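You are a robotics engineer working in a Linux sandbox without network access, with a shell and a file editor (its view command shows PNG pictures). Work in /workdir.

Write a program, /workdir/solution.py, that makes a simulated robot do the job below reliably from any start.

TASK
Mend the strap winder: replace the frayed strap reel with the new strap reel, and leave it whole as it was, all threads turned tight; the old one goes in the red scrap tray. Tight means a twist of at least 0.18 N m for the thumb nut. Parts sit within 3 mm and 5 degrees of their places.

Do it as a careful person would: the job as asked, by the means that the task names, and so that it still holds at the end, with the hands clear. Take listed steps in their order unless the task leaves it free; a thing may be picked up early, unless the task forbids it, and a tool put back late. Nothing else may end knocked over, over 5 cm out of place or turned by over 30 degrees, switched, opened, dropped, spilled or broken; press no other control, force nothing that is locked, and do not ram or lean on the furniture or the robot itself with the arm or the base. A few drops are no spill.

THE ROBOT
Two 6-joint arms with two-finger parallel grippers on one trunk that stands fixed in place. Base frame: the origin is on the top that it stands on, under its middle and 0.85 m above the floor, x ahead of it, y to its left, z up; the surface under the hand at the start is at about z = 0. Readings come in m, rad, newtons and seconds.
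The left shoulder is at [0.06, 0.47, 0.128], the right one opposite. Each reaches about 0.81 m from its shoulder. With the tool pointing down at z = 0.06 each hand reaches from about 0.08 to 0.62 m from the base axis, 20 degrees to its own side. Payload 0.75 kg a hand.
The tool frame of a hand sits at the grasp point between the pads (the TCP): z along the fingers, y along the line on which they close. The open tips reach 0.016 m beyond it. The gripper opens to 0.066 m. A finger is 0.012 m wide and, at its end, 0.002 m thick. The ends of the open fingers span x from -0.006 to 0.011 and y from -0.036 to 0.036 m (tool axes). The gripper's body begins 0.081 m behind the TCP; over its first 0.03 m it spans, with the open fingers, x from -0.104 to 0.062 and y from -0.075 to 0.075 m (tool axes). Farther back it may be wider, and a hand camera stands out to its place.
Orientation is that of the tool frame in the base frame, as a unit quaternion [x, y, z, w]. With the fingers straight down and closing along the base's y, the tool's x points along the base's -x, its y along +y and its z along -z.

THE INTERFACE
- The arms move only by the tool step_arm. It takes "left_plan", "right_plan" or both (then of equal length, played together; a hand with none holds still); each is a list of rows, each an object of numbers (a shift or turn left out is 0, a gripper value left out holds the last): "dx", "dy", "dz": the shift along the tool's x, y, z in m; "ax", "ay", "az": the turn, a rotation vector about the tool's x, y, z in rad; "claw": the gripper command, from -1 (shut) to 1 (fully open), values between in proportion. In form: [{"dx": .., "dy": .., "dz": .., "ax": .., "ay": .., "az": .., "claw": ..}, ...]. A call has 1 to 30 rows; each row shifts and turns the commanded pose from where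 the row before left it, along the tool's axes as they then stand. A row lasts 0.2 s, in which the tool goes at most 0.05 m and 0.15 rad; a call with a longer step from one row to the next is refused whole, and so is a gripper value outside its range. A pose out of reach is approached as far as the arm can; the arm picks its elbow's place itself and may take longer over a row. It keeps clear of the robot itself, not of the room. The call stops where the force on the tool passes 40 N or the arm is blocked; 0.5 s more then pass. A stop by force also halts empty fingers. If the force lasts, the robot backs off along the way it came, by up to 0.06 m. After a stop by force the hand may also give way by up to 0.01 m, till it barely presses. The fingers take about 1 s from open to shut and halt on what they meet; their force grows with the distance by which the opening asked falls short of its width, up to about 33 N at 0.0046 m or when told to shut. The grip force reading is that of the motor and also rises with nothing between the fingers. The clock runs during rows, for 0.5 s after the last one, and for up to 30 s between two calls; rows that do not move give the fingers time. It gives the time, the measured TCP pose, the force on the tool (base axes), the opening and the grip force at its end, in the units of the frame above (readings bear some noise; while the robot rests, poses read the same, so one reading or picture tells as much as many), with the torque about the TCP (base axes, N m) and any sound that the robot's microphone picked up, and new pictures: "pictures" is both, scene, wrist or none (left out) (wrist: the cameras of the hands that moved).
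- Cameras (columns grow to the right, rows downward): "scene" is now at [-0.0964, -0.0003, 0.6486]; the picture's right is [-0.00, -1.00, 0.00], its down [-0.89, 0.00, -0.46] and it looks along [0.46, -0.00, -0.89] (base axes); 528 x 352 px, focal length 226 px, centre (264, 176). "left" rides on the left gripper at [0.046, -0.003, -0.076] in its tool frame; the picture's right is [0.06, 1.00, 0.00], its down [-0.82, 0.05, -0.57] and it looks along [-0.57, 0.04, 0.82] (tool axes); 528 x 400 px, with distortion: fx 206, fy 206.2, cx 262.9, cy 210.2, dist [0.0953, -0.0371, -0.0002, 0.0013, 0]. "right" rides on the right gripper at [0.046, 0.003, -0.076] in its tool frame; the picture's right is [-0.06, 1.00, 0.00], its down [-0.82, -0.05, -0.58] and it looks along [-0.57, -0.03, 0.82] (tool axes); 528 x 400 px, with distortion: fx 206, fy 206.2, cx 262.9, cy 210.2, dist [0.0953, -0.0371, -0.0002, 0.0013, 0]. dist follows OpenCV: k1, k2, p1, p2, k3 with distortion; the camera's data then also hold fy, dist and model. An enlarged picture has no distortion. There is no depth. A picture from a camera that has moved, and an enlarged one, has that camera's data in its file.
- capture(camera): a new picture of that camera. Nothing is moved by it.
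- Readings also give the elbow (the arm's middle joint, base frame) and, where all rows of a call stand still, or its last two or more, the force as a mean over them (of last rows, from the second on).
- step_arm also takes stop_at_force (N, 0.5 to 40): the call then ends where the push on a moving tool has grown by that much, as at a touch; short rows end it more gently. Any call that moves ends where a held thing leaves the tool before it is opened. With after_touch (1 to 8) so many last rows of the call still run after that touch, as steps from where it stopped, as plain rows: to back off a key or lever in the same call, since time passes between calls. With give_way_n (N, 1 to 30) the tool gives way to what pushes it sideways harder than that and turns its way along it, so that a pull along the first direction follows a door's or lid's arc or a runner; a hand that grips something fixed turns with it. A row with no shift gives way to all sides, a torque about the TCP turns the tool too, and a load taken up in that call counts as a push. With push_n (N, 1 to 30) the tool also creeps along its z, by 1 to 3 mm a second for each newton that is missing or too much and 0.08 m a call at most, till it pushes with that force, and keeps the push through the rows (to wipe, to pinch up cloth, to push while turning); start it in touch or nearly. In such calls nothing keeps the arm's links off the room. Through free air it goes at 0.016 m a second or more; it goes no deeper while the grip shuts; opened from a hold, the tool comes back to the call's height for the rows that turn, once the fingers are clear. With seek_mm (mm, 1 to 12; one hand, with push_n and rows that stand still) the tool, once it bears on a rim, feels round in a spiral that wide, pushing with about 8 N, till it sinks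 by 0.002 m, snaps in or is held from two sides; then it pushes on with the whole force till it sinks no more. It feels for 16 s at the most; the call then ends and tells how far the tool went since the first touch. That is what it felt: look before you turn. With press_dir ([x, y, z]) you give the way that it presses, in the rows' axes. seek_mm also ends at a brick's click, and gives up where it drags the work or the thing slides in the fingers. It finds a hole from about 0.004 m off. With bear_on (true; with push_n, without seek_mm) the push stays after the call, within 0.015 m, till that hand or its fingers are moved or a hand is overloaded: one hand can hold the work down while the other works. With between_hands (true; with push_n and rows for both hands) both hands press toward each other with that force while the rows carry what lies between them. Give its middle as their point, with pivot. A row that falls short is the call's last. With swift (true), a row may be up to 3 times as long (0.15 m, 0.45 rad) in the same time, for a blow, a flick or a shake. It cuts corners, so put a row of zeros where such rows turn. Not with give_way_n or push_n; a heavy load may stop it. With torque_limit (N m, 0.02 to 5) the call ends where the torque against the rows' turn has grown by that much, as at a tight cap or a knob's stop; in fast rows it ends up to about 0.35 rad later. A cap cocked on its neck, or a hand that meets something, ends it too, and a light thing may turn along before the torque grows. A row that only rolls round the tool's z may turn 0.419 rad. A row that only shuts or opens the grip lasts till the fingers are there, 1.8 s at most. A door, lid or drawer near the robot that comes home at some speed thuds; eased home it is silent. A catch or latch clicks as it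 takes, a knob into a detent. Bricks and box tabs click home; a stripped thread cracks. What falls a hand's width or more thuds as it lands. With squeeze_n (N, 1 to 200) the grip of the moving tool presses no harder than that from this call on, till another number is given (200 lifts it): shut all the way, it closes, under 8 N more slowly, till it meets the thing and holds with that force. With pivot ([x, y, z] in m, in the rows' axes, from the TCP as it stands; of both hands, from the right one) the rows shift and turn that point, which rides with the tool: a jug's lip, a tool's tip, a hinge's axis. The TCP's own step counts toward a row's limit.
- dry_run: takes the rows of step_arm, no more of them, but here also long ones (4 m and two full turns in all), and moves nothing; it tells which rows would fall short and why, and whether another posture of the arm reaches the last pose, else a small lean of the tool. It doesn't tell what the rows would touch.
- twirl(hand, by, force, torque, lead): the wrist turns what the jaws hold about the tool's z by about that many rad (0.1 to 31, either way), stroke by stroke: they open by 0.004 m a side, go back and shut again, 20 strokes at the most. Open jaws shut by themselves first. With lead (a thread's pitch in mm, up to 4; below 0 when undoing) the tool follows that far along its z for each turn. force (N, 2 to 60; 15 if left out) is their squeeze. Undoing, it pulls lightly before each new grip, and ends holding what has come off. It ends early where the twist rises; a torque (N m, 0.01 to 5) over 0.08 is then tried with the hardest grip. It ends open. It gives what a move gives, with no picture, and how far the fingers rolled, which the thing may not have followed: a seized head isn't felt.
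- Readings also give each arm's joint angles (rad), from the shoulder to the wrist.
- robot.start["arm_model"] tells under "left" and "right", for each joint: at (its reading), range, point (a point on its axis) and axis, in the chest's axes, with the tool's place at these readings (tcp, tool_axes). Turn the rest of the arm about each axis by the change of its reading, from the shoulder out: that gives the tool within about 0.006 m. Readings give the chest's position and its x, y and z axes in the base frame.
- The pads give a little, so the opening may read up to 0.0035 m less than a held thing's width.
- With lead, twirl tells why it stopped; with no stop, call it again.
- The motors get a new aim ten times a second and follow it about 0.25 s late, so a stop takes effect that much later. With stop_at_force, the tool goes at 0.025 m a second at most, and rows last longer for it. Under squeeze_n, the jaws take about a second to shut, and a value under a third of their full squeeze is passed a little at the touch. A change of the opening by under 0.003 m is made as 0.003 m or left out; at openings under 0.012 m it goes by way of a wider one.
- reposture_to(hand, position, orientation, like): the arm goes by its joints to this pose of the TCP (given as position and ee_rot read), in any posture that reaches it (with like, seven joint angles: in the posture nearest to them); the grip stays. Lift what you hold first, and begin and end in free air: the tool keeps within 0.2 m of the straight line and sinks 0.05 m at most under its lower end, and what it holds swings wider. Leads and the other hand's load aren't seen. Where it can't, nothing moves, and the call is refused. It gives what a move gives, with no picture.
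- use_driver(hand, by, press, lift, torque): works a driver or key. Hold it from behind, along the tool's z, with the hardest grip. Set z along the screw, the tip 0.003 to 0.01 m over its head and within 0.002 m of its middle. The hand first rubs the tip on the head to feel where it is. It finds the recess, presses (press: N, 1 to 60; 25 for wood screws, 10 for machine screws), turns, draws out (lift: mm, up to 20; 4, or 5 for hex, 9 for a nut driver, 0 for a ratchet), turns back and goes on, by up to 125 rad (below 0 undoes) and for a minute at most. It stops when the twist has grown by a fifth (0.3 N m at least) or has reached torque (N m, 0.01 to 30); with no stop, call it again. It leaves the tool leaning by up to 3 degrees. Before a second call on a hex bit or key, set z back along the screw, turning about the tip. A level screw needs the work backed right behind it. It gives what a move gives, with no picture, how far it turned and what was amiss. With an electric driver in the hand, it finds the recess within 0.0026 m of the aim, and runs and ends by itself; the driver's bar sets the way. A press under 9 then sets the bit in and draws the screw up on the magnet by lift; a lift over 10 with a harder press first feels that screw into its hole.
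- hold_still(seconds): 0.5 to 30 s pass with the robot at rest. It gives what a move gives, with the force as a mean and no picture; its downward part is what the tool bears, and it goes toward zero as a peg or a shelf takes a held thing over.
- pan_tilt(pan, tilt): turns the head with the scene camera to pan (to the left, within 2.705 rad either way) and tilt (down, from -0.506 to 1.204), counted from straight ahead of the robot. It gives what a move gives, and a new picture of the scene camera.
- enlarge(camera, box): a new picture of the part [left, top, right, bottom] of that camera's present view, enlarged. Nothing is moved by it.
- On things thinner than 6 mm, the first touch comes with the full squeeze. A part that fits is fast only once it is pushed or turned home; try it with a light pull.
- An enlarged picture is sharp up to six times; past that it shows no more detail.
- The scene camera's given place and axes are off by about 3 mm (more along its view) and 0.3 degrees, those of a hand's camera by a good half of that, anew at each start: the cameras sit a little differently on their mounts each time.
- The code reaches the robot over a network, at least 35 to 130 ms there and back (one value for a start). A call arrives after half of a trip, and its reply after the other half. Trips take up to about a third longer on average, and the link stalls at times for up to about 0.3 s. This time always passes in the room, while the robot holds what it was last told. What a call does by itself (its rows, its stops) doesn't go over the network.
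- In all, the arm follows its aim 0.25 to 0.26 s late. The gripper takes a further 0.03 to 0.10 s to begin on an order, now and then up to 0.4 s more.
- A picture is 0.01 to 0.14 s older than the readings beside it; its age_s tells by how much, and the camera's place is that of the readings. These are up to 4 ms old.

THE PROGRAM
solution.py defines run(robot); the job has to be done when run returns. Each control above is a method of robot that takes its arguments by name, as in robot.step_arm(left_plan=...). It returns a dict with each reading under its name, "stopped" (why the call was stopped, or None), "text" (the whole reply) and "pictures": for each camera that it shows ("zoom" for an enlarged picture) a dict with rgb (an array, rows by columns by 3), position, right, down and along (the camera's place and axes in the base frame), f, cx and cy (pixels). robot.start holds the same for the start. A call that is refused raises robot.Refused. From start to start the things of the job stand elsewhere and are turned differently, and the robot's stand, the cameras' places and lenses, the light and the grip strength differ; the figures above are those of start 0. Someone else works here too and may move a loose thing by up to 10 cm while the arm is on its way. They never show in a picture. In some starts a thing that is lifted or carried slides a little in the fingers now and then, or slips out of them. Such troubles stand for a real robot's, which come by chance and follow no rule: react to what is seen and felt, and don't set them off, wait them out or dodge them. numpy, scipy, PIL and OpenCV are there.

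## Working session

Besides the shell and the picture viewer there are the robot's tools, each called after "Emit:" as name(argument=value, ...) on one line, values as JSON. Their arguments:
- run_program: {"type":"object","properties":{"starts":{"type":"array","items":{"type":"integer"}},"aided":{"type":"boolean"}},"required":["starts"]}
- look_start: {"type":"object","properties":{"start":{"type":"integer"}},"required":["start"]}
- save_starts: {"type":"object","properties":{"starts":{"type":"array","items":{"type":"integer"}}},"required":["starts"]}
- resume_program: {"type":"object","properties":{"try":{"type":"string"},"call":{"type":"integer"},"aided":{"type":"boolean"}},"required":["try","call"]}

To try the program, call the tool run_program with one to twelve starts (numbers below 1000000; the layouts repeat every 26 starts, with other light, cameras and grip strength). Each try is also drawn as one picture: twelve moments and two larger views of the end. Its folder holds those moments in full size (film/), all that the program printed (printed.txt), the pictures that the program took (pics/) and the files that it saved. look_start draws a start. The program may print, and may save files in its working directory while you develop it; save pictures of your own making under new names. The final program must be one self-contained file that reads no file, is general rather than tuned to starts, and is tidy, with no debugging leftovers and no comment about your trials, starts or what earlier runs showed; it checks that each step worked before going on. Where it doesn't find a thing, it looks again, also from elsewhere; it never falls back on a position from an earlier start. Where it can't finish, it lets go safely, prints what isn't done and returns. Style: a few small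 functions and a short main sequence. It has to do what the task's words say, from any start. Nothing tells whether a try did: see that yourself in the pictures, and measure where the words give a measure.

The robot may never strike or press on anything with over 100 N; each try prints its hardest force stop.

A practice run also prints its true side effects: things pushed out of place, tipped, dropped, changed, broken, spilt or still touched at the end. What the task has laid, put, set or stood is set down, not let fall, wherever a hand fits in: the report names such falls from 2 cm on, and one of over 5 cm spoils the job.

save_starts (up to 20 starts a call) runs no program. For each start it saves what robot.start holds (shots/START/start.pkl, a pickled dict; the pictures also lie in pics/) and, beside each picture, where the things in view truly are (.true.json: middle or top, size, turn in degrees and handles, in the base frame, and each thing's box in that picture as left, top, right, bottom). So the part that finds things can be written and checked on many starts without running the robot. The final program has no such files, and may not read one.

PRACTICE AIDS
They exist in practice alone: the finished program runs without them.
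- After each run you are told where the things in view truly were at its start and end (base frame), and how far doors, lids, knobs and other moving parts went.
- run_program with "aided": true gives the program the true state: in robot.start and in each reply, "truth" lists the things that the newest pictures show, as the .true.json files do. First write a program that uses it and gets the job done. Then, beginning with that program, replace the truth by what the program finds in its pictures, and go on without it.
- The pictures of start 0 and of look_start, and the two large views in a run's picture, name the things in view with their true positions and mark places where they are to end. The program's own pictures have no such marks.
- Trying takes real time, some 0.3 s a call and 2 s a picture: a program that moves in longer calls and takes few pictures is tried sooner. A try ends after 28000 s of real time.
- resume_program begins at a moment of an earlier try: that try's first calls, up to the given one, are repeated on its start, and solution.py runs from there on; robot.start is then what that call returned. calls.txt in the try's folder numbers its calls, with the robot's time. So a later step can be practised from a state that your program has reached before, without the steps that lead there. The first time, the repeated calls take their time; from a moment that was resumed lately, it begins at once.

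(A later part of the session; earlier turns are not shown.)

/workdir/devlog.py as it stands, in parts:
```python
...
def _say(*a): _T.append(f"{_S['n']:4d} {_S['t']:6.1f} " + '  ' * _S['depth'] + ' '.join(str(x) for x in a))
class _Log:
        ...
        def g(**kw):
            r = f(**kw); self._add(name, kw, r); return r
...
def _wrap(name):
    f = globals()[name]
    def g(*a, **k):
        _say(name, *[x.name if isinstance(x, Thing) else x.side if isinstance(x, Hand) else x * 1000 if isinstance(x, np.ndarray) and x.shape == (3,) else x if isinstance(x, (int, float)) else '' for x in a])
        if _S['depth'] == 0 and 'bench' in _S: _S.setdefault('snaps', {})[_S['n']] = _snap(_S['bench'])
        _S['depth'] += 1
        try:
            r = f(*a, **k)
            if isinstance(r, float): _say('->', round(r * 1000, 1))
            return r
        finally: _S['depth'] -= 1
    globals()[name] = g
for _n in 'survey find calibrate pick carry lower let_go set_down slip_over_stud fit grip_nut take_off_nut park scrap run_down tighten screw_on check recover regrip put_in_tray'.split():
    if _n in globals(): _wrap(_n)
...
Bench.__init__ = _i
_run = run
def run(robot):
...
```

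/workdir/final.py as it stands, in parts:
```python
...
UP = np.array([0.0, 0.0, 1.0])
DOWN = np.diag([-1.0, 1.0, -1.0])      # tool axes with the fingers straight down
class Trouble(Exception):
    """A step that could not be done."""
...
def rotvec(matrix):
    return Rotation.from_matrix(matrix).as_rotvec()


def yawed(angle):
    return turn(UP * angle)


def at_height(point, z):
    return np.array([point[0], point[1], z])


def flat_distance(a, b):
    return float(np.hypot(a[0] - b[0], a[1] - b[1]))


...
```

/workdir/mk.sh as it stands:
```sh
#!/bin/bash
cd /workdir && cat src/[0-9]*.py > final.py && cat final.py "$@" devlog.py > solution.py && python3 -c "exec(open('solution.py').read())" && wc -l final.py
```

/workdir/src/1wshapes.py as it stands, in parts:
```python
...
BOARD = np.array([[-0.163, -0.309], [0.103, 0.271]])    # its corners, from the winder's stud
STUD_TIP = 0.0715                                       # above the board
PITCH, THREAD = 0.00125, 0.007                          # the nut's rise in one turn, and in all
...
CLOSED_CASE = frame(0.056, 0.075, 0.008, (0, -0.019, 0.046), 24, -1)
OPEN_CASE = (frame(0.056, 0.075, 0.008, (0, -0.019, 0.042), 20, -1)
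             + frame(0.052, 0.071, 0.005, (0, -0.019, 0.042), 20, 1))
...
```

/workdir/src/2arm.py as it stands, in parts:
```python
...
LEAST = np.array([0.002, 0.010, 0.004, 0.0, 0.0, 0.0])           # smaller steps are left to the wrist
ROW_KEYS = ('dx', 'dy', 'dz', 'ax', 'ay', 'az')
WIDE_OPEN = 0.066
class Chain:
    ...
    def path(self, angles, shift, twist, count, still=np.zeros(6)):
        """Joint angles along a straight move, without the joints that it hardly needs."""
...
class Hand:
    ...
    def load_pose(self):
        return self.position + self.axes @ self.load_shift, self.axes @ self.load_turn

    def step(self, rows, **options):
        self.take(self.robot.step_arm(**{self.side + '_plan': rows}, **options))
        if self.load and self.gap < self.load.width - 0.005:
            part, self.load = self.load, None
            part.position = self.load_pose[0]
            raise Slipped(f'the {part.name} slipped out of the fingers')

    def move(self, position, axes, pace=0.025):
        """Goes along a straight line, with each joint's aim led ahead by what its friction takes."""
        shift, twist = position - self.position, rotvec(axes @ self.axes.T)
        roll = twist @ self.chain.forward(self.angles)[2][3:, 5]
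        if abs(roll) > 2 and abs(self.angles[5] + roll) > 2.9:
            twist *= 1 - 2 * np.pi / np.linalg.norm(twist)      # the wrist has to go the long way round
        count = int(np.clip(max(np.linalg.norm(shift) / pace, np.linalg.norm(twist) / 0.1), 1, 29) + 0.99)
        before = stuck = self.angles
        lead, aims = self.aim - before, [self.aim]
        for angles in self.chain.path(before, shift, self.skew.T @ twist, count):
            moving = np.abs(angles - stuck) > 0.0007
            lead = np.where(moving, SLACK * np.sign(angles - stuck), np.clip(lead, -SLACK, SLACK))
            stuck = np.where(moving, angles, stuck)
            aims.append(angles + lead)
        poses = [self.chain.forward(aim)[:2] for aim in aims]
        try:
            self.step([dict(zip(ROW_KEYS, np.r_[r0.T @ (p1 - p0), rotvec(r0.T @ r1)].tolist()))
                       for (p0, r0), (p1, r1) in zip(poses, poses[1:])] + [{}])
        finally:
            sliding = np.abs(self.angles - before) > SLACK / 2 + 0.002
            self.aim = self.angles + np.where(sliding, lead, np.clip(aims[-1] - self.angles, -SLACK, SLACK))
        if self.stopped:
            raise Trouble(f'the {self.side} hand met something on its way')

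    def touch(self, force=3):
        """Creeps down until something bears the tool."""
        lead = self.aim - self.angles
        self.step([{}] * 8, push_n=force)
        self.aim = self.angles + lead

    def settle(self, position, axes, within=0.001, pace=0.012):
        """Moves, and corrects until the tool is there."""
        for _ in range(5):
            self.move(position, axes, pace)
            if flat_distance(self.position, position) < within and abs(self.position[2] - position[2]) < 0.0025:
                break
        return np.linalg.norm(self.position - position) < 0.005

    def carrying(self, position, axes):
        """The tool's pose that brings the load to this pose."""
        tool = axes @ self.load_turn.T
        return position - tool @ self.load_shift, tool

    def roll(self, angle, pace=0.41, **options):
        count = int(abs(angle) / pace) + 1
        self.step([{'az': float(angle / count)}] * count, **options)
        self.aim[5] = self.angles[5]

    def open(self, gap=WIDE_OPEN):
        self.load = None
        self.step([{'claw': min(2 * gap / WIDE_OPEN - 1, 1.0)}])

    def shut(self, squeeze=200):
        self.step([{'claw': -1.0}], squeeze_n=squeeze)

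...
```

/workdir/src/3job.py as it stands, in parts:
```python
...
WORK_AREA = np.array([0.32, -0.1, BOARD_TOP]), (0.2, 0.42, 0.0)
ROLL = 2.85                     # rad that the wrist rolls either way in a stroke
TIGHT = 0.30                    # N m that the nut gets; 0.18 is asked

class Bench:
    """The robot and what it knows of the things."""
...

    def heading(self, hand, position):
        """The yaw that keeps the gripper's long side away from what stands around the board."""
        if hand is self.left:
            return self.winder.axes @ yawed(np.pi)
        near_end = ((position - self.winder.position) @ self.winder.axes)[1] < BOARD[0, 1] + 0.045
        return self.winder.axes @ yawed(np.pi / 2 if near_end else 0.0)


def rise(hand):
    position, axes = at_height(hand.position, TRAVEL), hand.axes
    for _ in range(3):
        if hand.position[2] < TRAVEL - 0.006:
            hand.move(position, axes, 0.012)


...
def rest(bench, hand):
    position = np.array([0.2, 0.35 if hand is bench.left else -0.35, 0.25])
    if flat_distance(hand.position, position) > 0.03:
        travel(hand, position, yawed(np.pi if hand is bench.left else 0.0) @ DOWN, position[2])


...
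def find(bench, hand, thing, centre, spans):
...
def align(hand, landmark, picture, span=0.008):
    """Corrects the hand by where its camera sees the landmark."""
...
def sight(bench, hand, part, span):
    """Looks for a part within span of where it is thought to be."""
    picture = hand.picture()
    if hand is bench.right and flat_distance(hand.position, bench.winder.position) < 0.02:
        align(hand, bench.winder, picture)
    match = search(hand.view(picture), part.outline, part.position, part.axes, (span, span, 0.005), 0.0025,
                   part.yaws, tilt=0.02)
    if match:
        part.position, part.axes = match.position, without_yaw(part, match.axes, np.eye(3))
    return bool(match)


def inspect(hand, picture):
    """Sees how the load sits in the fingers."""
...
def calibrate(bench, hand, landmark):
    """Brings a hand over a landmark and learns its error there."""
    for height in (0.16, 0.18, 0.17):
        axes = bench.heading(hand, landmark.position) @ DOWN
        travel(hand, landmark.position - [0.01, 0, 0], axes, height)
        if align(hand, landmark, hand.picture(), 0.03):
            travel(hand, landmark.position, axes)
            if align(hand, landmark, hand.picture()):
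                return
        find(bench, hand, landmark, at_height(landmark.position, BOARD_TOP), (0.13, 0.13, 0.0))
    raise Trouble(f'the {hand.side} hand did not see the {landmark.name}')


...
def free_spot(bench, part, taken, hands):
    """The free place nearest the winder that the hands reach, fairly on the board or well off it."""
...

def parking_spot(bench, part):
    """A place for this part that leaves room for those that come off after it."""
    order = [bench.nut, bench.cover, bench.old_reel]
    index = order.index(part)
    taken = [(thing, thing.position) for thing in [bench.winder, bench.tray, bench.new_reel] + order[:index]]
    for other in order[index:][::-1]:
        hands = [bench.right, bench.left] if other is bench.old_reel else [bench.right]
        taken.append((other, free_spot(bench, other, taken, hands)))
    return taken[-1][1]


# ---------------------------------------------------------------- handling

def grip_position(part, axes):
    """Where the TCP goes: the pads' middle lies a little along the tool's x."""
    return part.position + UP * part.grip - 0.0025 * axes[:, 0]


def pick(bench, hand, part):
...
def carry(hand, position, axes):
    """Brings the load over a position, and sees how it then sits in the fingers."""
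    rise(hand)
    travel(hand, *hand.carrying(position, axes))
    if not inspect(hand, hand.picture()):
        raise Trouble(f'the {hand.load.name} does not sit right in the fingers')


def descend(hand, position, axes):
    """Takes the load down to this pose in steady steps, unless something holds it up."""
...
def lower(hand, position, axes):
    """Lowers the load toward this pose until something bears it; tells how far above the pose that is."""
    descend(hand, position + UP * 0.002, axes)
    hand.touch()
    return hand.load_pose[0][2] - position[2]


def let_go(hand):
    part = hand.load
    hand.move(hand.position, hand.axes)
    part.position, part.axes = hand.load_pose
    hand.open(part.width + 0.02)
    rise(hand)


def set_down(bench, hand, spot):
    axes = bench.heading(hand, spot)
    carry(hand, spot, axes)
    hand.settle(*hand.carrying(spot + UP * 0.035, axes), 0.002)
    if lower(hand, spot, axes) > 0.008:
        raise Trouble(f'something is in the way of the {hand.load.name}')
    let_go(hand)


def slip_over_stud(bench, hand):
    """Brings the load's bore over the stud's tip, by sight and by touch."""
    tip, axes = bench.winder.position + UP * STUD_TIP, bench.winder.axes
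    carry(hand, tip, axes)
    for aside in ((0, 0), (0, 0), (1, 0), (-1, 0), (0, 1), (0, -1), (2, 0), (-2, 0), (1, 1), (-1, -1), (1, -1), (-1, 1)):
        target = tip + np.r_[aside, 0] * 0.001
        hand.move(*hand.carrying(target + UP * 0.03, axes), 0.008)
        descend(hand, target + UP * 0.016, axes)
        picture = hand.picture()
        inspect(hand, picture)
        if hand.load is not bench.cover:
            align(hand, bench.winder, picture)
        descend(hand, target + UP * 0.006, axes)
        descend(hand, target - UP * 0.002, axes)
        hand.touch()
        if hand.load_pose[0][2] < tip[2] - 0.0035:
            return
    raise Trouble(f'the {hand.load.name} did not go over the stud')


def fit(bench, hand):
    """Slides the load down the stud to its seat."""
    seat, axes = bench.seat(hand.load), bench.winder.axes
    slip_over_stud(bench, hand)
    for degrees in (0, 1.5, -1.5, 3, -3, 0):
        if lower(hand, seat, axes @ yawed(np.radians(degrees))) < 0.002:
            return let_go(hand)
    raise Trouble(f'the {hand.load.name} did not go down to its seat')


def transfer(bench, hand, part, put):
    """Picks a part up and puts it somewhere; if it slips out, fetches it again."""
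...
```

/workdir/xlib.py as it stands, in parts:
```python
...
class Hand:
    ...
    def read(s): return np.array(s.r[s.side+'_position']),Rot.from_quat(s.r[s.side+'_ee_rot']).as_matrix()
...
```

Emit:
resume_program(try="015_start16", call=217, aided=true)

```text
start 16: the program ran to its end; ended at 451 s after 102 calls; force stops 0; side effects: winder nut is still touched; picture: runs/017_start16/film.png
truly, at the start (base frame, m): new strap reel middle [0.36, -0.204, 0.027], turned -36.0 degrees; winder cover middle [0.363, -0.03, 0.056], turned -90.0 degrees; thumb nut middle [0.363, -0.011, 0.076], turned -90.0 degrees; red scrap tray top [0.395, 0.17, 0.013], turned -90.0 degrees; stain spray trigger middle [0.503, 0.153, 0.183], turned to -0.0 degrees (shut 0.0, open 18.0); scrap tray middle [0.395, 0.17, 0.02], turned -90.0 degrees; winder case middle [0.363, -0.03, 0.045], turned -90.0 degrees; stain spray middle [0.535, 0.158, 0.118], turned -170.0 degrees; winder board middle [0.333, -0.03, 0.012], turned -90.0 degrees; rechargeable battery middle [0.498, -0.16, 0.025], turned -90.0 degrees; rechargeable battery middle [0.498, -0.22, 0.025], turned -90.0 degrees; rechargeable battery middle [0.51, -0.19, 0.025], turned -90.0 degrees; rechargeable battery middle [0.51, -0.13, 0.025], turned -90.0 degrees; grater drum middle [0.38, -0.43, 0.135], turned to 0.0 degrees (shut 0.0, open 360.0); soap flaker crank middle [0.293, -0.43, 0.098], turned to 0.0 degrees (shut 0.0, open 360.0); sprayer pump handle middle [0.63, 0.02, 0.241], slid to 0.0 (shut 0.0, open 0.09)
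truly, at the end (base frame, m): winder cover middle [0.362, -0.031, 0.056], turned -90.0 degrees; thumb nut middle [0.363, -0.012, 0.076], turned 27.0 degrees; frayed strap reel middle [0.395, 0.169, 0.031], turned -89.0 degrees; red scrap tray top [0.395, 0.17, 0.013], turned -90.0 degrees; winder case middle [0.362, -0.031, 0.045], turned -90.0 degrees; winder board middle [0.333, -0.03, 0.012], turned -90.0 degrees; scrap tray middle [0.395, 0.17, 0.02], turned -90.0 degrees; rechargeable battery middle [0.51, -0.13, 0.025], turned -90.0 degrees; rechargeable battery middle [0.498, -0.16, 0.025], turned -90.0 degrees; stain spray trigger middle [0.503, 0.153, 0.183], turned to -0.0 degrees (shut 0.0, open 18.0); rechargeable battery middle [0.51, -0.19, 0.025], turned -90.0 degrees; stain spray middle [0.535, 0.158, 0.118], turned -170.0 degrees; rechargeable battery middle [0.498, -0.22, 0.025], turned -90.0 degrees; pressure sprayer middle [0.63, 0.013, 0.105], turned 90.0 degrees; sprayer trigger button middle [0.63, -0.038, 0.21], slid to -0.0 (shut 0.0, open 0.004); sprayer pump handle middle [0.63, 0.02, 0.241], slid to 0.0 (shut 0.0, open 0.09)
truly, parts that move: stain spray trigger turns from 0 (shut) to 18 (open) degrees: -0 at the start, -0 to -0 on the way, -0 at the end; grater drum turns from 0 (shut) to 360 (open) degrees: 0 at the start, 0 to 0 on the way, 0 at the end; soap flaker crank turns from 0 (shut) to 360 (open) degrees: 0 at the start, 0 to 0 on the way, 0 at the end; sprayer pump handle slides from 0 (shut) to 90 (open) mm: 0 at the start, 0 to 0 on the way, 0 at the end; sprayer trigger button slides from 0 (shut) to 4 (open) mm: -0 at the start, -0 to -0 on the way, -0 at the end
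```

```bash
cd /workdir && cut -c1-170 runs/017*/trace.txt
```

```text
 218  318.4 see align CLOSED_CASE q1.00 s0.59 at [364.  -13.5   8.6] d [-0.7 -0.3 -0.4] rot [-0.   0.1  0.4] true [363. -12.   9.] y-90.0 t0 
 218  318.4 slip_over_stud  right
 218  318.4   carry right [364.8 -13.2  80.5] 
 219  319.6     mv r [365.3 -13.  137. ] err [ 0.2  1.4 -7.2] [-0.4  0.1  0. ] F [5.5 8.3 2. ] gap 0.0319
 220  319.6     see inspect NUT q0.97 s0.77 at [363.6 -12.  112. ] d [-1.4 -0.   2.2] rot [ -0.    1.4 -12.8] true [360. -11. 112.] y48.0 t2 
 221  320.7   mv r [366.2 -12.9 128.4] err [-0.1 -0.8  0.4] [ 0.4  0.6 -0.2] F [5.3 7.4 1.9] gap 0.0319
 222  322.4   mv r [366.2 -12.9 116.7] err [ 1.9 -0.4  3.2] [ 0.  -0.2 -0.2] F [4.9 6.1 0.6] gap 0.0319
 223  323.6   mv r [366.2 -12.9 114.4] err [-0.1 -0.5 -3.7] [-0.1 -0.1  0.5] F [5.  6.7 0.4] gap 0.0319
 224  323.6   see inspect NUT q0.96 s0.77 at [364.5 -13.8  92.8] d [-0.2 -0.   0. ] rot [ -0.2  -0.2 -12.8] true [361. -13.  93.] y49.0 t0 
 224  323.6   see align CLOSED_CASE q1.00 s0.58 at [364.9 -13.3   9.2] d [ 0.1 -0.1  0.2] rot [-0.1 -0.  -0.3] true [363. -12.   9.] y-90.0 t0 
 225  325.2   mv r [366.4 -13.  104.3] err [-0.7 -0.   0.7] [-0.2 -0.3 -0.3] F [4.5 7.6 0.7] gap 0.0319
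 226  326.6   mv r [366.4 -13.   96.3] err [-1.2  1.2  2. ] [ 0.3 -0.1  0.1] F [3.6 5.4 1.2] gap 0.0319
 227  328.8   touch at [365.9 -10.7  97.6] load [364.5 -10.7  79.8] F [3.4 5.4 4.3]
 228  330.3   mv r [366.4 -13.  128.3] err [-1.9  0.1 -1.9] [ 0.3 -0.1  0.3] F [-1.9 -2.7 -2.5] gap 0.0319
 229  332.1   mv r [366.4 -13.  114.4] err [ 0.5 -0.   1.3] [ 0.2 -0.2 -0.3] F [0.7 0.8 1. ] gap 0.0319
 230  333.0   mv r [366.4 -13.  114.3] err [-0.4 -1.2  0.2] [ 0.1  0.2 -0.1] F [0.3 1.4 1.4] gap 0.0319
 231  333.0   see inspect NUT q0.99 s0.76 at [364.3 -14.6  96.1] d [ 0.1 -0.2 -0.6] rot [  0.4   0.1 -12.7] true [361. -14.  97.] y48.0 t1 
 231  333.0   see align CLOSED_CASE q1.00 s0.57 at [364.5 -13.7   8.2] d [-0.2 -0.4 -0.8] rot [-0.1  0.  -0. ] true [363. -12.   9.] y-90.0 t0 
 232  334.9   mv r [366.3 -12.7 104.9] err [ 1.8 -0.6  0.5] [ 0.2 -0.  -0.1] F [0.1 0.9 1.6] gap 0.0319
 233  336.3   mv r [366.3 -12.7  96.9] err [ 1.2  0.3 -1.4] [-0.4 -0.1 -0. ] F [ 0.2 -0.3  1. ] gap 0.0319
 234  338.4   touch at [367.5 -11.8  92.4] load [366.  -12.4  74. ] F [1.2 0.4 1.1]
 235  338.4 TRUE [0.362, -0.012, 0.083] 48.0 0 case [0.363, -0.031, 0.045] -90.0
 236  340.2 roll 1.928 went 1.914 Mz 0.08 at [365.2 -13.4  92.1] F [-1.9 -3.7  1.7] gap 0.0319
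 237  340.2 TRUE [0.362, -0.011, 0.083] -62.0 0 case [0.363, -0.03, 0.045] -90.0
 239  341.2 TRUE [0.362, -0.011, 0.083] -62.0 0 case [0.363, -0.03, 0.045] -90.0
 239  341.2 grip_nut  -2.85 8
 240  344.6   roll -5.695 went -5.678 Mz -0.03 at [364.6 -14.3  88.7] F [-2.2 -3.5 -1. ] gap 0.0501
 241  345.8   mv r [362.7 -14.7  95. ] err [ 0.1 -0.5 -1.3] [-0.3  0.2  0.5] F [3.7 6.4 0.6] gap 0.0501
 242  347.7   shut 0.033 9.0 Mz 0.07 at [360.9 -15.3  93.9]
 243  351.6 roll 5.7 went 5.692 Mz 0.1 at [363.  -13.9  96.2] F [ 5.7  6.8 -1.3] gap 0.0325
 245  352.5 TRUE [0.362, -0.012, 0.082] -35.0 0 case [0.362, -0.031, 0.045] -90.0
 245  352.5 grip_nut  -2.85 8
 246  355.9   roll -5.705 went -5.686 Mz -0.05 at [361.5 -16.5  95.6] F [ 1.7  1.3 -1.3] gap 0.0507
 247  356.9   mv r [362.7 -14.7  93.9] err [0.1 0.  2.2] [ 0.1 -0.3  0.3] F [ 0.8  1.6 -0.4] gap 0.0507
 248  358.9   shut 0.0328 8.6 Mz -0.06 at [362.4 -14.5  96.2]
 249  363.4 roll 5.7 went 5.683 Mz 0.08 at [364.4 -14.6  97.1] F [1.9 4.  0.6] gap 0.0325
 251  364.4 TRUE [0.363, -0.011, 0.081] -4.0 0 case [0.363, -0.03, 0.045] -91.0
 251  364.4 grip_nut  -2.85 8
 252  367.8   roll -5.704 went -5.685 Mz -0.04 at [363.1 -14.5  97.3] F [ 0.   0.5 -0.1] gap 0.0507
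 253  368.7   mv r [362.7 -14.7  92.7] err [-0.7 -0.9 -2.8] [ 0.1 -0.1  0.9] F [4.5 4.9 0.3] gap 0.0507
 254  369.7   mv r [362.7 -14.7  92.7] err [-0.4 -0.2  0.2] [ 0.3 -0.1 -0.1] F [ 0.1  0.7 -1.2] gap 0.0507
 255  371.6   shut 0.0328 8.3 Mz 0.05 at [362.5 -14.7  94.9]
 256  375.0 roll 5.7 went 5.686 Mz 0.1 at [363.9 -13.8  97. ] F [ 3.   2.9 -2.5] gap 0.0325
 258  375.9 TRUE [0.363, -0.011, 0.08] 26.0 0 case [0.363, -0.03, 0.045] -90.0
 258  375.9 grip_nut  -2.85 8
 259  379.4   roll -5.716 went -5.697 Mz -0.02 at [363.2 -13.7  98.4] F [-1.1 -2.1 -1.5] gap 0.0507
 260  380.5   mv r [362.7 -14.7  91.6] err [0.1 0.8 1.1] [ 0.6 -0.2  0.7] F [3.3 3.9 0.9] gap 0.0507
 261  382.5   shut 0.0328 7.7 Mz -0.02 at [362.5 -13.7  92.7]
 262  387.0 roll 5.7 went 5.681 Mz 0.04 at [364.3 -15.7  93.6] F [-0.3 -0.3 -0.1] gap 0.0325
 264  388.0 TRUE [0.362, -0.012, 0.079] 57.0 0 case [0.362, -0.031, 0.045] -90.0
 264  388.0 grip_nut  -2.85 8
 265  391.4   roll -5.695 went -5.674 Mz -0.01 at [361.4 -15.8  91.8] F [-1.1 -0.5 -1.1] gap 0.0507
 266  393.3   shut 0.0328 8.7 Mz -0.07 at [361.4 -15.2  91.9]
 267  397.9 roll 5.7 went 5.682 Mz 0.08 at [364.7 -14.5  92.8] F [ 4.   5.3 -0.3] gap 0.0325
 269  399.0 TRUE [0.362, -0.012, 0.077] 85.0 0 case [0.362, -0.031, 0.045] -90.0
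 269  399.0 grip_nut  -2.85 8
 270  402.6   roll -5.702 went -5.69 Mz -0.06 at [362.4 -14.7  91.5] F [2.1 3.9 0.8] gap 0.0504
 271  403.6   mv r [362.7 -14.7  89.3] err [-0.5  0.1  3.9] [ 0.2 -0.2  0.4] F [-3.9 -5.9 -0.6] gap 0.0504
 272  404.7   mv r [362.7 -14.7  89.3] err [0.9 2.4 4. ] [ 0.5 -0.5  0.4] F [1.  3.2 1.2] gap 0.0504
 273  405.6   mv r [362.7 -14.7  89.3] err [-2.  -1.8 -5.1] [-0.6  0.4 -0.1] F [1.3 2.9 1.3] gap 0.0504
 274  406.6   mv r [362.7 -14.7  89.3] err [ 0.  -0.7  1.2] [-0.3 -0.1 -0. ] F [-1.2 -0.4  0.1] gap 0.0504
 275  408.7   shut 0.0328 9.0 Mz 0.0 at [362.5 -14.4  91.7]
 276  412.5 roll 5.7 went 5.679 Mz 0.06 at [364.6 -14.2  92.1] F [1.  0.7 0.4] gap 0.0325
 278  413.6 TRUE [0.363, -0.012, 0.076] 116.0 0 case [0.362, -0.031, 0.045] -90.0
 278  413.6 grip_nut  -2.85 8
 279  417.2   roll -5.707 went -5.695 Mz -0.03 at [363.5 -15.2  91.3] F [-2.3 -3.5 -1.2] gap 0.0504
 280  418.2   mv r [362.7 -14.7  88.2] err [0.3 0.9 1.7] [-0.   0.1  0.3] F [1.9 2.2 0.1] gap 0.0504
 281  420.3   shut 0.0328 7.7 Mz -0.08 at [361.6 -15.5  86.6]
 282  422.3 STOP stopped in row 4 (right hand): the torque grew by the amount asked; the commanded pose is now the measured one
 282  422.3 roll 5.7 went 1.268 Mz -0.09 at [360.1  -9.8  87.7] F [-0.9 -1.3 -0.2] gap 0.0333
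 284  423.3 TRUE [0.362, -0.012, 0.076] 45.0 0 case [0.362, -0.031, 0.045] -90.0
 284  423.3 grip_nut  0.0 200
 285  424.7   roll 1.588 went 1.571 Mz 0.02 at [360.4  -9.3  87. ] F [ 2.4  2.6 -0.4] gap 0.0501
 286  425.8   mv r [366.2 -11.2  88. ] err [-0.5  2.7  0.7] [ 0.6 -0.5 -0.6] F [-4.5 -5.5 -1.3] gap 0.0501
 287  426.8   mv r [366.2 -11.2  88. ] err [0.4 0.6 0.3] [ 0.3 -0.2 -0. ] F [-0.1  0.5  1.8] gap 0.0501
 288  427.9   shut 0.0322 32.6 Mz -0.05 at [366.4 -11.1  86.7]
 289  428.7 roll 0.025 went 0.01 Mz 0.2 at [366.4 -11.1  86.7] F [-0.6  0.2  4. ] gap 0.0322
 290  429.4 roll 0.025 went 0.019 Mz 0.27 at [366.4 -11.1  86.7] F [1.9 2.4 4.8] gap 0.0322
 291  430.2 roll 0.025 went 0.027 Mz 0.28 at [366.5 -11.1  86.7] F [2.2 3.8 7.7] gap 0.0322
 292  430.9 roll 0.025 went 0.022 Mz 0.31 at [366.5 -11.1  86.7] F [1.9 3.3 7.7] gap 0.0322
 293  431.7 roll 0.025 went 0.025 Mz 0.34 at [366.6 -11.1  86.7] F [2.2 3.5 7.7] gap 0.0322
 294  432.4 roll 0.025 went 0.029 Mz 0.35 at [366.6 -11.2  86.7] F [ 0.1 -0.6  2.7] gap 0.0322
 295  433.2 roll 0.025 went 0.023 Mz 0.4 at [366.6 -11.3  86.7] F [-0.3 -1.6  2.2] gap 0.0322
 296  434.2 roll 0.025 went 0.025 Mz 0.41 at [366.7 -11.3  86.7] F [ 0.9 -0.3  2.2] gap 0.0322
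 297  434.9 roll 0.025 went 0.026 Mz 0.43 at [366.7 -11.3  86.7] F [3.9 4.4 7. ] gap 0.0322
 298  435.7 roll 0.025 went 0.026 Mz 0.46 at [366.7 -11.4  86.7] F [-2.5 -3.7  0. ] gap 0.0322
 299  436.4 roll 0.025 went 0.017 Mz 0.51 at [366.8 -11.3  86.7] F [1.  1.6 3.8] gap 0.0322
 300  437.2 roll 0.025 went 0.021 Mz 0.51 at [366.8 -11.3  86.7] F [2.6 4.  7.1] gap 0.0322
 301  437.9 roll 0.025 went 0.034 Mz 0.49 at [366.6 -11.6  86.7] F [-1.  -2.5  0.1] gap 0.0325
 302  438.7 roll 0.025 went 0.02 Mz 0.55 at [366.8 -11.4  86.7] F [2.9 1.8 5.1] gap 0.0325
 303  439.4 roll 0.025 went 0.021 Mz 0.52 at [366.9 -11.4  86.6] F [3.3 4.  6.7] gap 0.0325
 304  440.2 roll 0.025 went 0.028 Mz 0.52 at [366.9 -11.5  86.6] F [1.9 0.5 3.4] gap 0.0325
 305  440.9 roll 0.025 went 0.032 Mz 0.44 at [366.4 -11.8  86.9] F [-0.1 -1.3  1.9] gap 0.0328
 306  441.7 roll 0.025 went 0.024 Mz 0.46 at [366.7 -11.7  86.9] F [1.9 1.8 5.2] gap 0.0328
 307  442.4 roll 0.025 went 0.023 Mz 0.39 at [366.6 -11.8  86.9] F [-0.7 -2.7  0.2] gap 0.0328
 308  443.2 roll 0.025 went 0.024 Mz 0.4 at [366.9 -11.6  86.8] F [2.5 1.8 4.8] gap 0.0328
 309  443.9 roll 0.025 went 0.033 Mz 0.37 at [366.6 -11.8  86.8] F [0.9 1.  3.1] gap 0.0328
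 310  444.7 roll 0.025 went 0.018 Mz 0.32 at [366.8 -11.7  86.8] F [3.7 3.2 6.7] gap 0.0328
 311  445.4 roll 0.025 went 0.026 Mz 0.31 at [366.5 -12.   86.7] F [-1.9 -2.6  1.1] gap 0.0328
 312  446.2 roll 0.025 went 0.032 Mz 0.28 at [366.4 -12.   86.7] F [2.  2.4 4.2] gap 0.0328
 313  447.0 roll 0.025 went 0.02 Mz 0.24 at [366.6 -11.9  86.7] F [1.9 0.4 4.5] gap 0.0325
 314  447.7 roll 0.025 went 0.027 Mz 0.25 at [366.5 -12.   86.7] F [0.7 0.1 3.2] gap 0.0325
 315  448.5 roll 0.025 went 0.022 Mz 0.18 at [366.7 -11.9  86.6] F [1.4 1.  4.4] gap 0.0325
 316  449.3 roll 0.025 went 0.03 Mz 0.16 at [367.1 -12.   86.4] F [1.3 1.1 3.2] gap 0.0322
 317  450.2 roll 0.025 went 0.03 Mz 0.05 at [366.6 -12.1  86.4] F [-0.8 -2.2  2.3] gap 0.0319
 318  451.0 roll 0.025 went 0.021 Mz 0.25 at [366.8 -12.1  86.4] F [2.6 1.4 3.6] gap 0.0319
 319  451.0 TRUE [0.363, -0.012, 0.076] 27.0 0 case [0.362, -0.031, 0.045] -90.0
```

```bash
cd /workdir && python3 - <<'E'
def sub(f,a,b):
    s=open(f).read(); assert a in s,(f,a); open(f,'w').write(s.replace(a,b))
A='src/2arm.py'; J='src/3job.py'
sub(A,"def move(self, position, axes, pace=0.025):","def move(self, position, axes, pace=0.025, still=np.zeros(6)):")
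sub(A,"self.chain.path(before, shift, self.skew.T @ twist, count):","self.chain.path(before, shift, self.skew.T @ twist, count, still):")
sub(A,"self.step([{}] * 8, push_n=force)","self.step([{}] * 8, push_n=force, press_dir=(-self.read_axes[2]).tolist())")
sub(A,"    def carrying(self",'''    def centre(self, position):
        """Brings the load the last millimetres over a position with the wrist, which has little friction."""
        for _ in range(4):
            miss = at_height(position - self.load_pose[0], 0.0)
            if np.linalg.norm(miss) < 0.0004:
                return
            self.move(self.position + 0.85 * miss, self.axes, still=UPPER_ARM * (np.linalg.norm(miss) < 0.003))

    def carrying(self''')
sub(A,"ROW_KEYS =","UPPER_ARM = np.array([1.0, 1.0, 1.0, 0.0, 0.0, 0.0])\nROW_KEYS =")
s=open(J).read()
a=s.index("def set_down(")
s=s[:a]+'''def set_down(bench, hand, spot):
    axes = bench.heading(hand, spot)
    hand.settle(*hand.carrying(spot + UP * 0.04, axes), 0.002)
    if lower(hand, spot, axes) > 0.008:
        raise Trouble(f'something is in the way of the {hand.load.name}')
    let_go(hand)


def put_aside(bench, hand):
    spot = parking_spot(bench, hand)
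    carry(hand, spot, bench.heading(hand, spot))
    set_down(bench, hand, spot)


def put_in_tray(bench, hand):
    tray, reel = bench.tray, hand.load
    for _ in range(3):
        carry(hand, tray.position, bench.heading(hand, tray.position))
        if align(hand, tray, hand.picture(), 0.012):
            break
        find(bench, hand, tray, tray.position, NEARBY)
    else:
        raise Trouble('the scrap tray is not under the hand')
    set_down(bench, hand, tray.position + UP * TRAY_FLOOR)
    if not sight(bench, hand, reel, 0.012) or flat_distance(reel.position, tray.position) > 0.018:
        raise Trouble(f'the {reel.name} does not lie in the scrap tray')


def slip_over_stud(bench, hand):
    """Brings the load's bore over the stud's tip, by sight and by touch."""
    tip, axes = bench.winder.position + UP * STUD_TIP, bench.winder.axes
    carry(hand, tip, axes)
    for aside in ((0, 0), (0, 0), (1, 0), (-1, 0), (0, 1), (0, -1), (2, 0), (-2, 0), (1, 1), (-1, -1), (1, -1), (-1, 1)):
        hand.move(*hand.carrying(tip + UP * 0.03, axes), 0.008)
        descend(hand, tip + UP * 0.006, axes)
        picture = hand.picture()
        inspect(hand, picture)
        if hand.load is not bench.cover:
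            align(hand, bench.winder, picture)
        hand.centre(tip + np.r_[aside, 0] * 0.001)
        hand.touch()
        if hand.load_pose[0][2] < tip[2] - 0.0035:
            return
    raise Trouble(f'the {hand.load.name} did not go over the stud')


def check_seat(bench, hand, part):
    if not sight(bench, hand, part, 0.008) or np.linalg.norm(part.position - bench.seat(part)) > 0.003:
        raise Trouble(f'the {part.name} is not on its seat')


def fit(bench, hand):
    """Slides the load down the stud to its seat, jiggling it where it catches."""
    part, axes = hand.load, bench.winder.axes
    slip_over_stud(bench, hand)
    for degrees, x, y in ((0, 0, 0), (1.5, 0, 0), (-1.5, 0, 0), (0, 1, 1), (0, -1, -1), (3, 0, 0), (-3, 0, 0), (0, 0, 0)):
        if lower(hand, bench.seat(part) + [x / 1000, y / 1000, 0], axes @ yawed(np.radians(degrees))) < 0.002:
            break
    let_go(hand)
    check_seat(bench, hand, part)


def transfer(bench, hand, part, put):
    """Picks a part up and puts it somewhere; after a mishap it starts afresh."""
    for _ in range(5):
        try:
            if hand.load is not part:
                pick(bench, hand, part)
            return put(bench, hand)
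        except Trouble as trouble:
            print(f'Trying again: {trouble}.')
    raise Trouble(f'the {part.name} could not be put in its place')


# ---------------------------------------------------------------- the nut

def open_round_nut(bench, roll):
    """Brings the open fingers round the nut on its stud, with the wrist rolled to this angle."""
    hand = bench.right
    hand.roll(roll - hand.angles[5])
    axes = yawed(rotvec(hand.axes @ DOWN)[2]) @ DOWN
    position = grip_position(bench.nut, axes)
    if flat_distance(hand.position, position) > 0.002 or abs(hand.position[2] - position[2]) > 0.002:
        hand.settle(position, axes, 0.0015, 0.006)


def grip_nut(bench, squeeze):
    bench.right.shut(squeeze)
    if abs(bench.right.gap - bench.nut.width) > 0.003:
        raise Trouble('the thumb nut is not between the fingers')


def stroke(bench, way, squeeze, **options):
    """One stroke of the wrist, +1 tightening and -1 undoing; the nut is followed along its thread."""
    hand, nut = bench.right, bench.nut
    open_round_nut(bench, -way * ROLL)
    grip_nut(bench, squeeze)
    start = hand.angles[5]
    hand.roll(2 * way * ROLL, **options)
    stopped = hand.stopped
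    hand.open(nut.width + 0.018)
    seat = bench.seat(nut)[2]
    nut.position[2] = np.clip(nut.position[2] - PITCH * (hand.angles[5] - start) / (2 * np.pi), seat, seat + THREAD)
    return stopped


def unscrew(bench):
    """Turns the nut back until a light pull takes it off the stud without the winder."""
    hand, nut = bench.right, bench.nut
    hand.open(nut.width + 0.018)
    for strokes in (7, 2, 2, 2):
        for _ in range(strokes):
            stroke(bench, -1, 200)
        pick(bench, hand, nut)
        position, axes = hand.position, hand.axes
        for lift in (0.006, 0.012):
            hand.move(position + UP * lift, axes, 0.003)
        if align(hand, bench.winder, hand.picture()) and hand.load_pose[0][2] > bench.seat(nut)[2] + THREAD + 0.003:
            return
        hand.move(hand.position - UP * 0.006, axes, 0.003)
        hand.open(nut.width + 0.018)
    raise Trouble('the thumb nut did not come off its thread')


def feel_twist(hand):
    hand.roll(0.03)
    return hand.twist


def tighten(bench):
    """Turns the nut on in small steps until it is tight; gives the most twist that it took."""
    hand = bench.right
    open_round_nut(bench, 0.0)
    friction = np.mean([feel_twist(hand) for _ in range(5)][1:])
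    grip_nut(bench, 200)
    twists, most = [], 0.0
    while len(twists) < 25 and most < TIGHT:
        twists.append(feel_twist(hand) - friction)
        most = max(most, sum(twists[-2:]) / 2)
    hand.open(bench.nut.width + 0.018)
    return most


def screw_on(bench, hand):
    nut = bench.nut
    slip_over_stud(bench, hand)
    hand.open(nut.width + 0.018)
    nut.position = bench.seat(nut) + UP * THREAD
    for count in range(12):
        if (stroke(bench, 1, 10, torque_limit=0.12) or count > 6) and tighten(bench) > SURELY_TIGHT:
            rise(hand)
            return check_seat(bench, hand, nut)
    raise Trouble('the thumb nut did not get tight')


# ---------------------------------------------------------------- the job

def take_off_nut(bench):
    unscrew(bench)
    transfer(bench, bench.right, bench.nut, put_aside)


def take_off_cover(bench):
    transfer(bench, bench.right, bench.cover, put_aside)
    bench.winder.outline = OPEN_CASE


def scrap_old_reel(bench):
    """The right hand lays the reel where the left one, which reaches the tray, can take it."""
    transfer(bench, bench.right, bench.old_reel, put_aside)
    rest(bench, bench.right)
    calibrate(bench, bench.left, bench.tray)
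    transfer(bench, bench.left, bench.old_reel, put_in_tray)
    rest(bench, bench.left)


def fit_new_reel(bench):
    transfer(bench, bench.right, bench.new_reel, fit)


def fit_cover(bench):
    transfer(bench, bench.right, bench.cover, fit)
    bench.winder.outline = CLOSED_CASE


def fit_and_tighten_nut(bench):
    transfer(bench, bench.right, bench.nut, screw_on)


def withdraw(bench, hand):
    """Sets down whatever the hand still holds, and takes it clear."""
    if hand.load:
        put_aside(bench, hand)
    hand.open(max(hand.gap, 0.05))
    rest(bench, hand)


def attempt(bench, step, *more):
    try:
        step(bench, *more)
    except (Trouble, bench.robot.Refused) as trouble:
        print(f'Stopped: {trouble}.')
        return False
    return True


def run(robot):
    bench = Bench(robot)
    steps = [survey, take_off_nut, take_off_cover, scrap_old_reel, fit_new_reel, fit_cover, fit_and_tighten_nut]
    while steps and attempt(bench, steps[0]):
        steps.pop(0)
    for hand in (bench.right, bench.left):
        attempt(bench, withdraw, hand)
    print('Not done: ' + ', '.join(step.__name__.replace('_', ' ') for step in steps) if steps else 'The winder is mended.')
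'''
a=s.index("def parking_spot("); b=s.index("# ---------------------------------------------------------------- handling")
s=s[:a]+'''def parking_spot(bench, hand):
    """A place for the load that leaves room for the parts that have yet to come off."""
    parts = [bench.new_reel, bench.old_reel, bench.cover, bench.nut]
    to_come = [part for part in parts[1:parts.index(hand.load)] if bench.on_winder(part)]
    taken = [(thing, thing.position) for thing in [bench.winder, bench.tray] + parts if thing not in to_come + [hand.load]]
    for part in to_come + [hand.load]:
        hands = [bench.right, bench.left] if part is bench.old_reel else [bench.right]
        taken.append((part, free_spot(bench, part, taken, hands)))
    return taken[-1][1]


'''+s[b:]
open(J,'w').write(s)
sub(J,"    def heading(self",'''    def on_winder(self, part):
        return flat_distance(part.position, self.winder.position) < 0.01

    def heading(self''')
sub(J,"(0.13, 0.13, 0.0)","NEARBY")
sub(J,"ROLL = 2.85","NEARBY = (0.13, 0.13, 0.0)      # how far a thing may have been moved\nROLL = 2.85")
sub(J,"TIGHT = 0.30                    # N m that the nut gets; 0.18 is asked","TIGHT, SURELY_TIGHT = 0.30, 0.24    # N m that the nut is to get, and the least that counts; 0.18 is asked")
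sub(J,"if hand is bench.right and flat_distance(hand.position, bench.winder.position) < 0.02:","if hand is bench.right and part is not bench.cover and flat_distance(hand.position, bench.winder.position) < 0.02:")
sub('src/1wshapes.py',"STUD_TIP = 0.0715                                       # above the board","STUD_TIP, TRAY_FLOOR = 0.0715, 0.004                    # above the board")
sub('devlog.py',"'survey find calibrate pick carry lower let_go set_down slip_over_stud fit grip_nut take_off_nut park scrap run_down tighten screw_on check recover regrip put_in_tray'","'survey find calibrate pick carry lower let_go set_down slip_over_stud fit unscrew take_off_nut take_off_cover scrap_old_reel fit_new_reel fit_cover fit_and_tighten_nut withdraw tighten screw_on put_aside put_in_tray check_seat'")
sub('devlog.py',"    globals()[name] = g","    g.__name__ = name; globals()[name] = g")
sub('devlog.py',"_run = run","_print = print\ndef print(*a, **k):\n    _say('PRINT', *a); _print(*a, **k)\n_run = run")
sub('devlog.py',"isinstance(r, float)","isinstance(r, (float, np.floating))")
E
./mk.sh
```

```text
922 final.py
```

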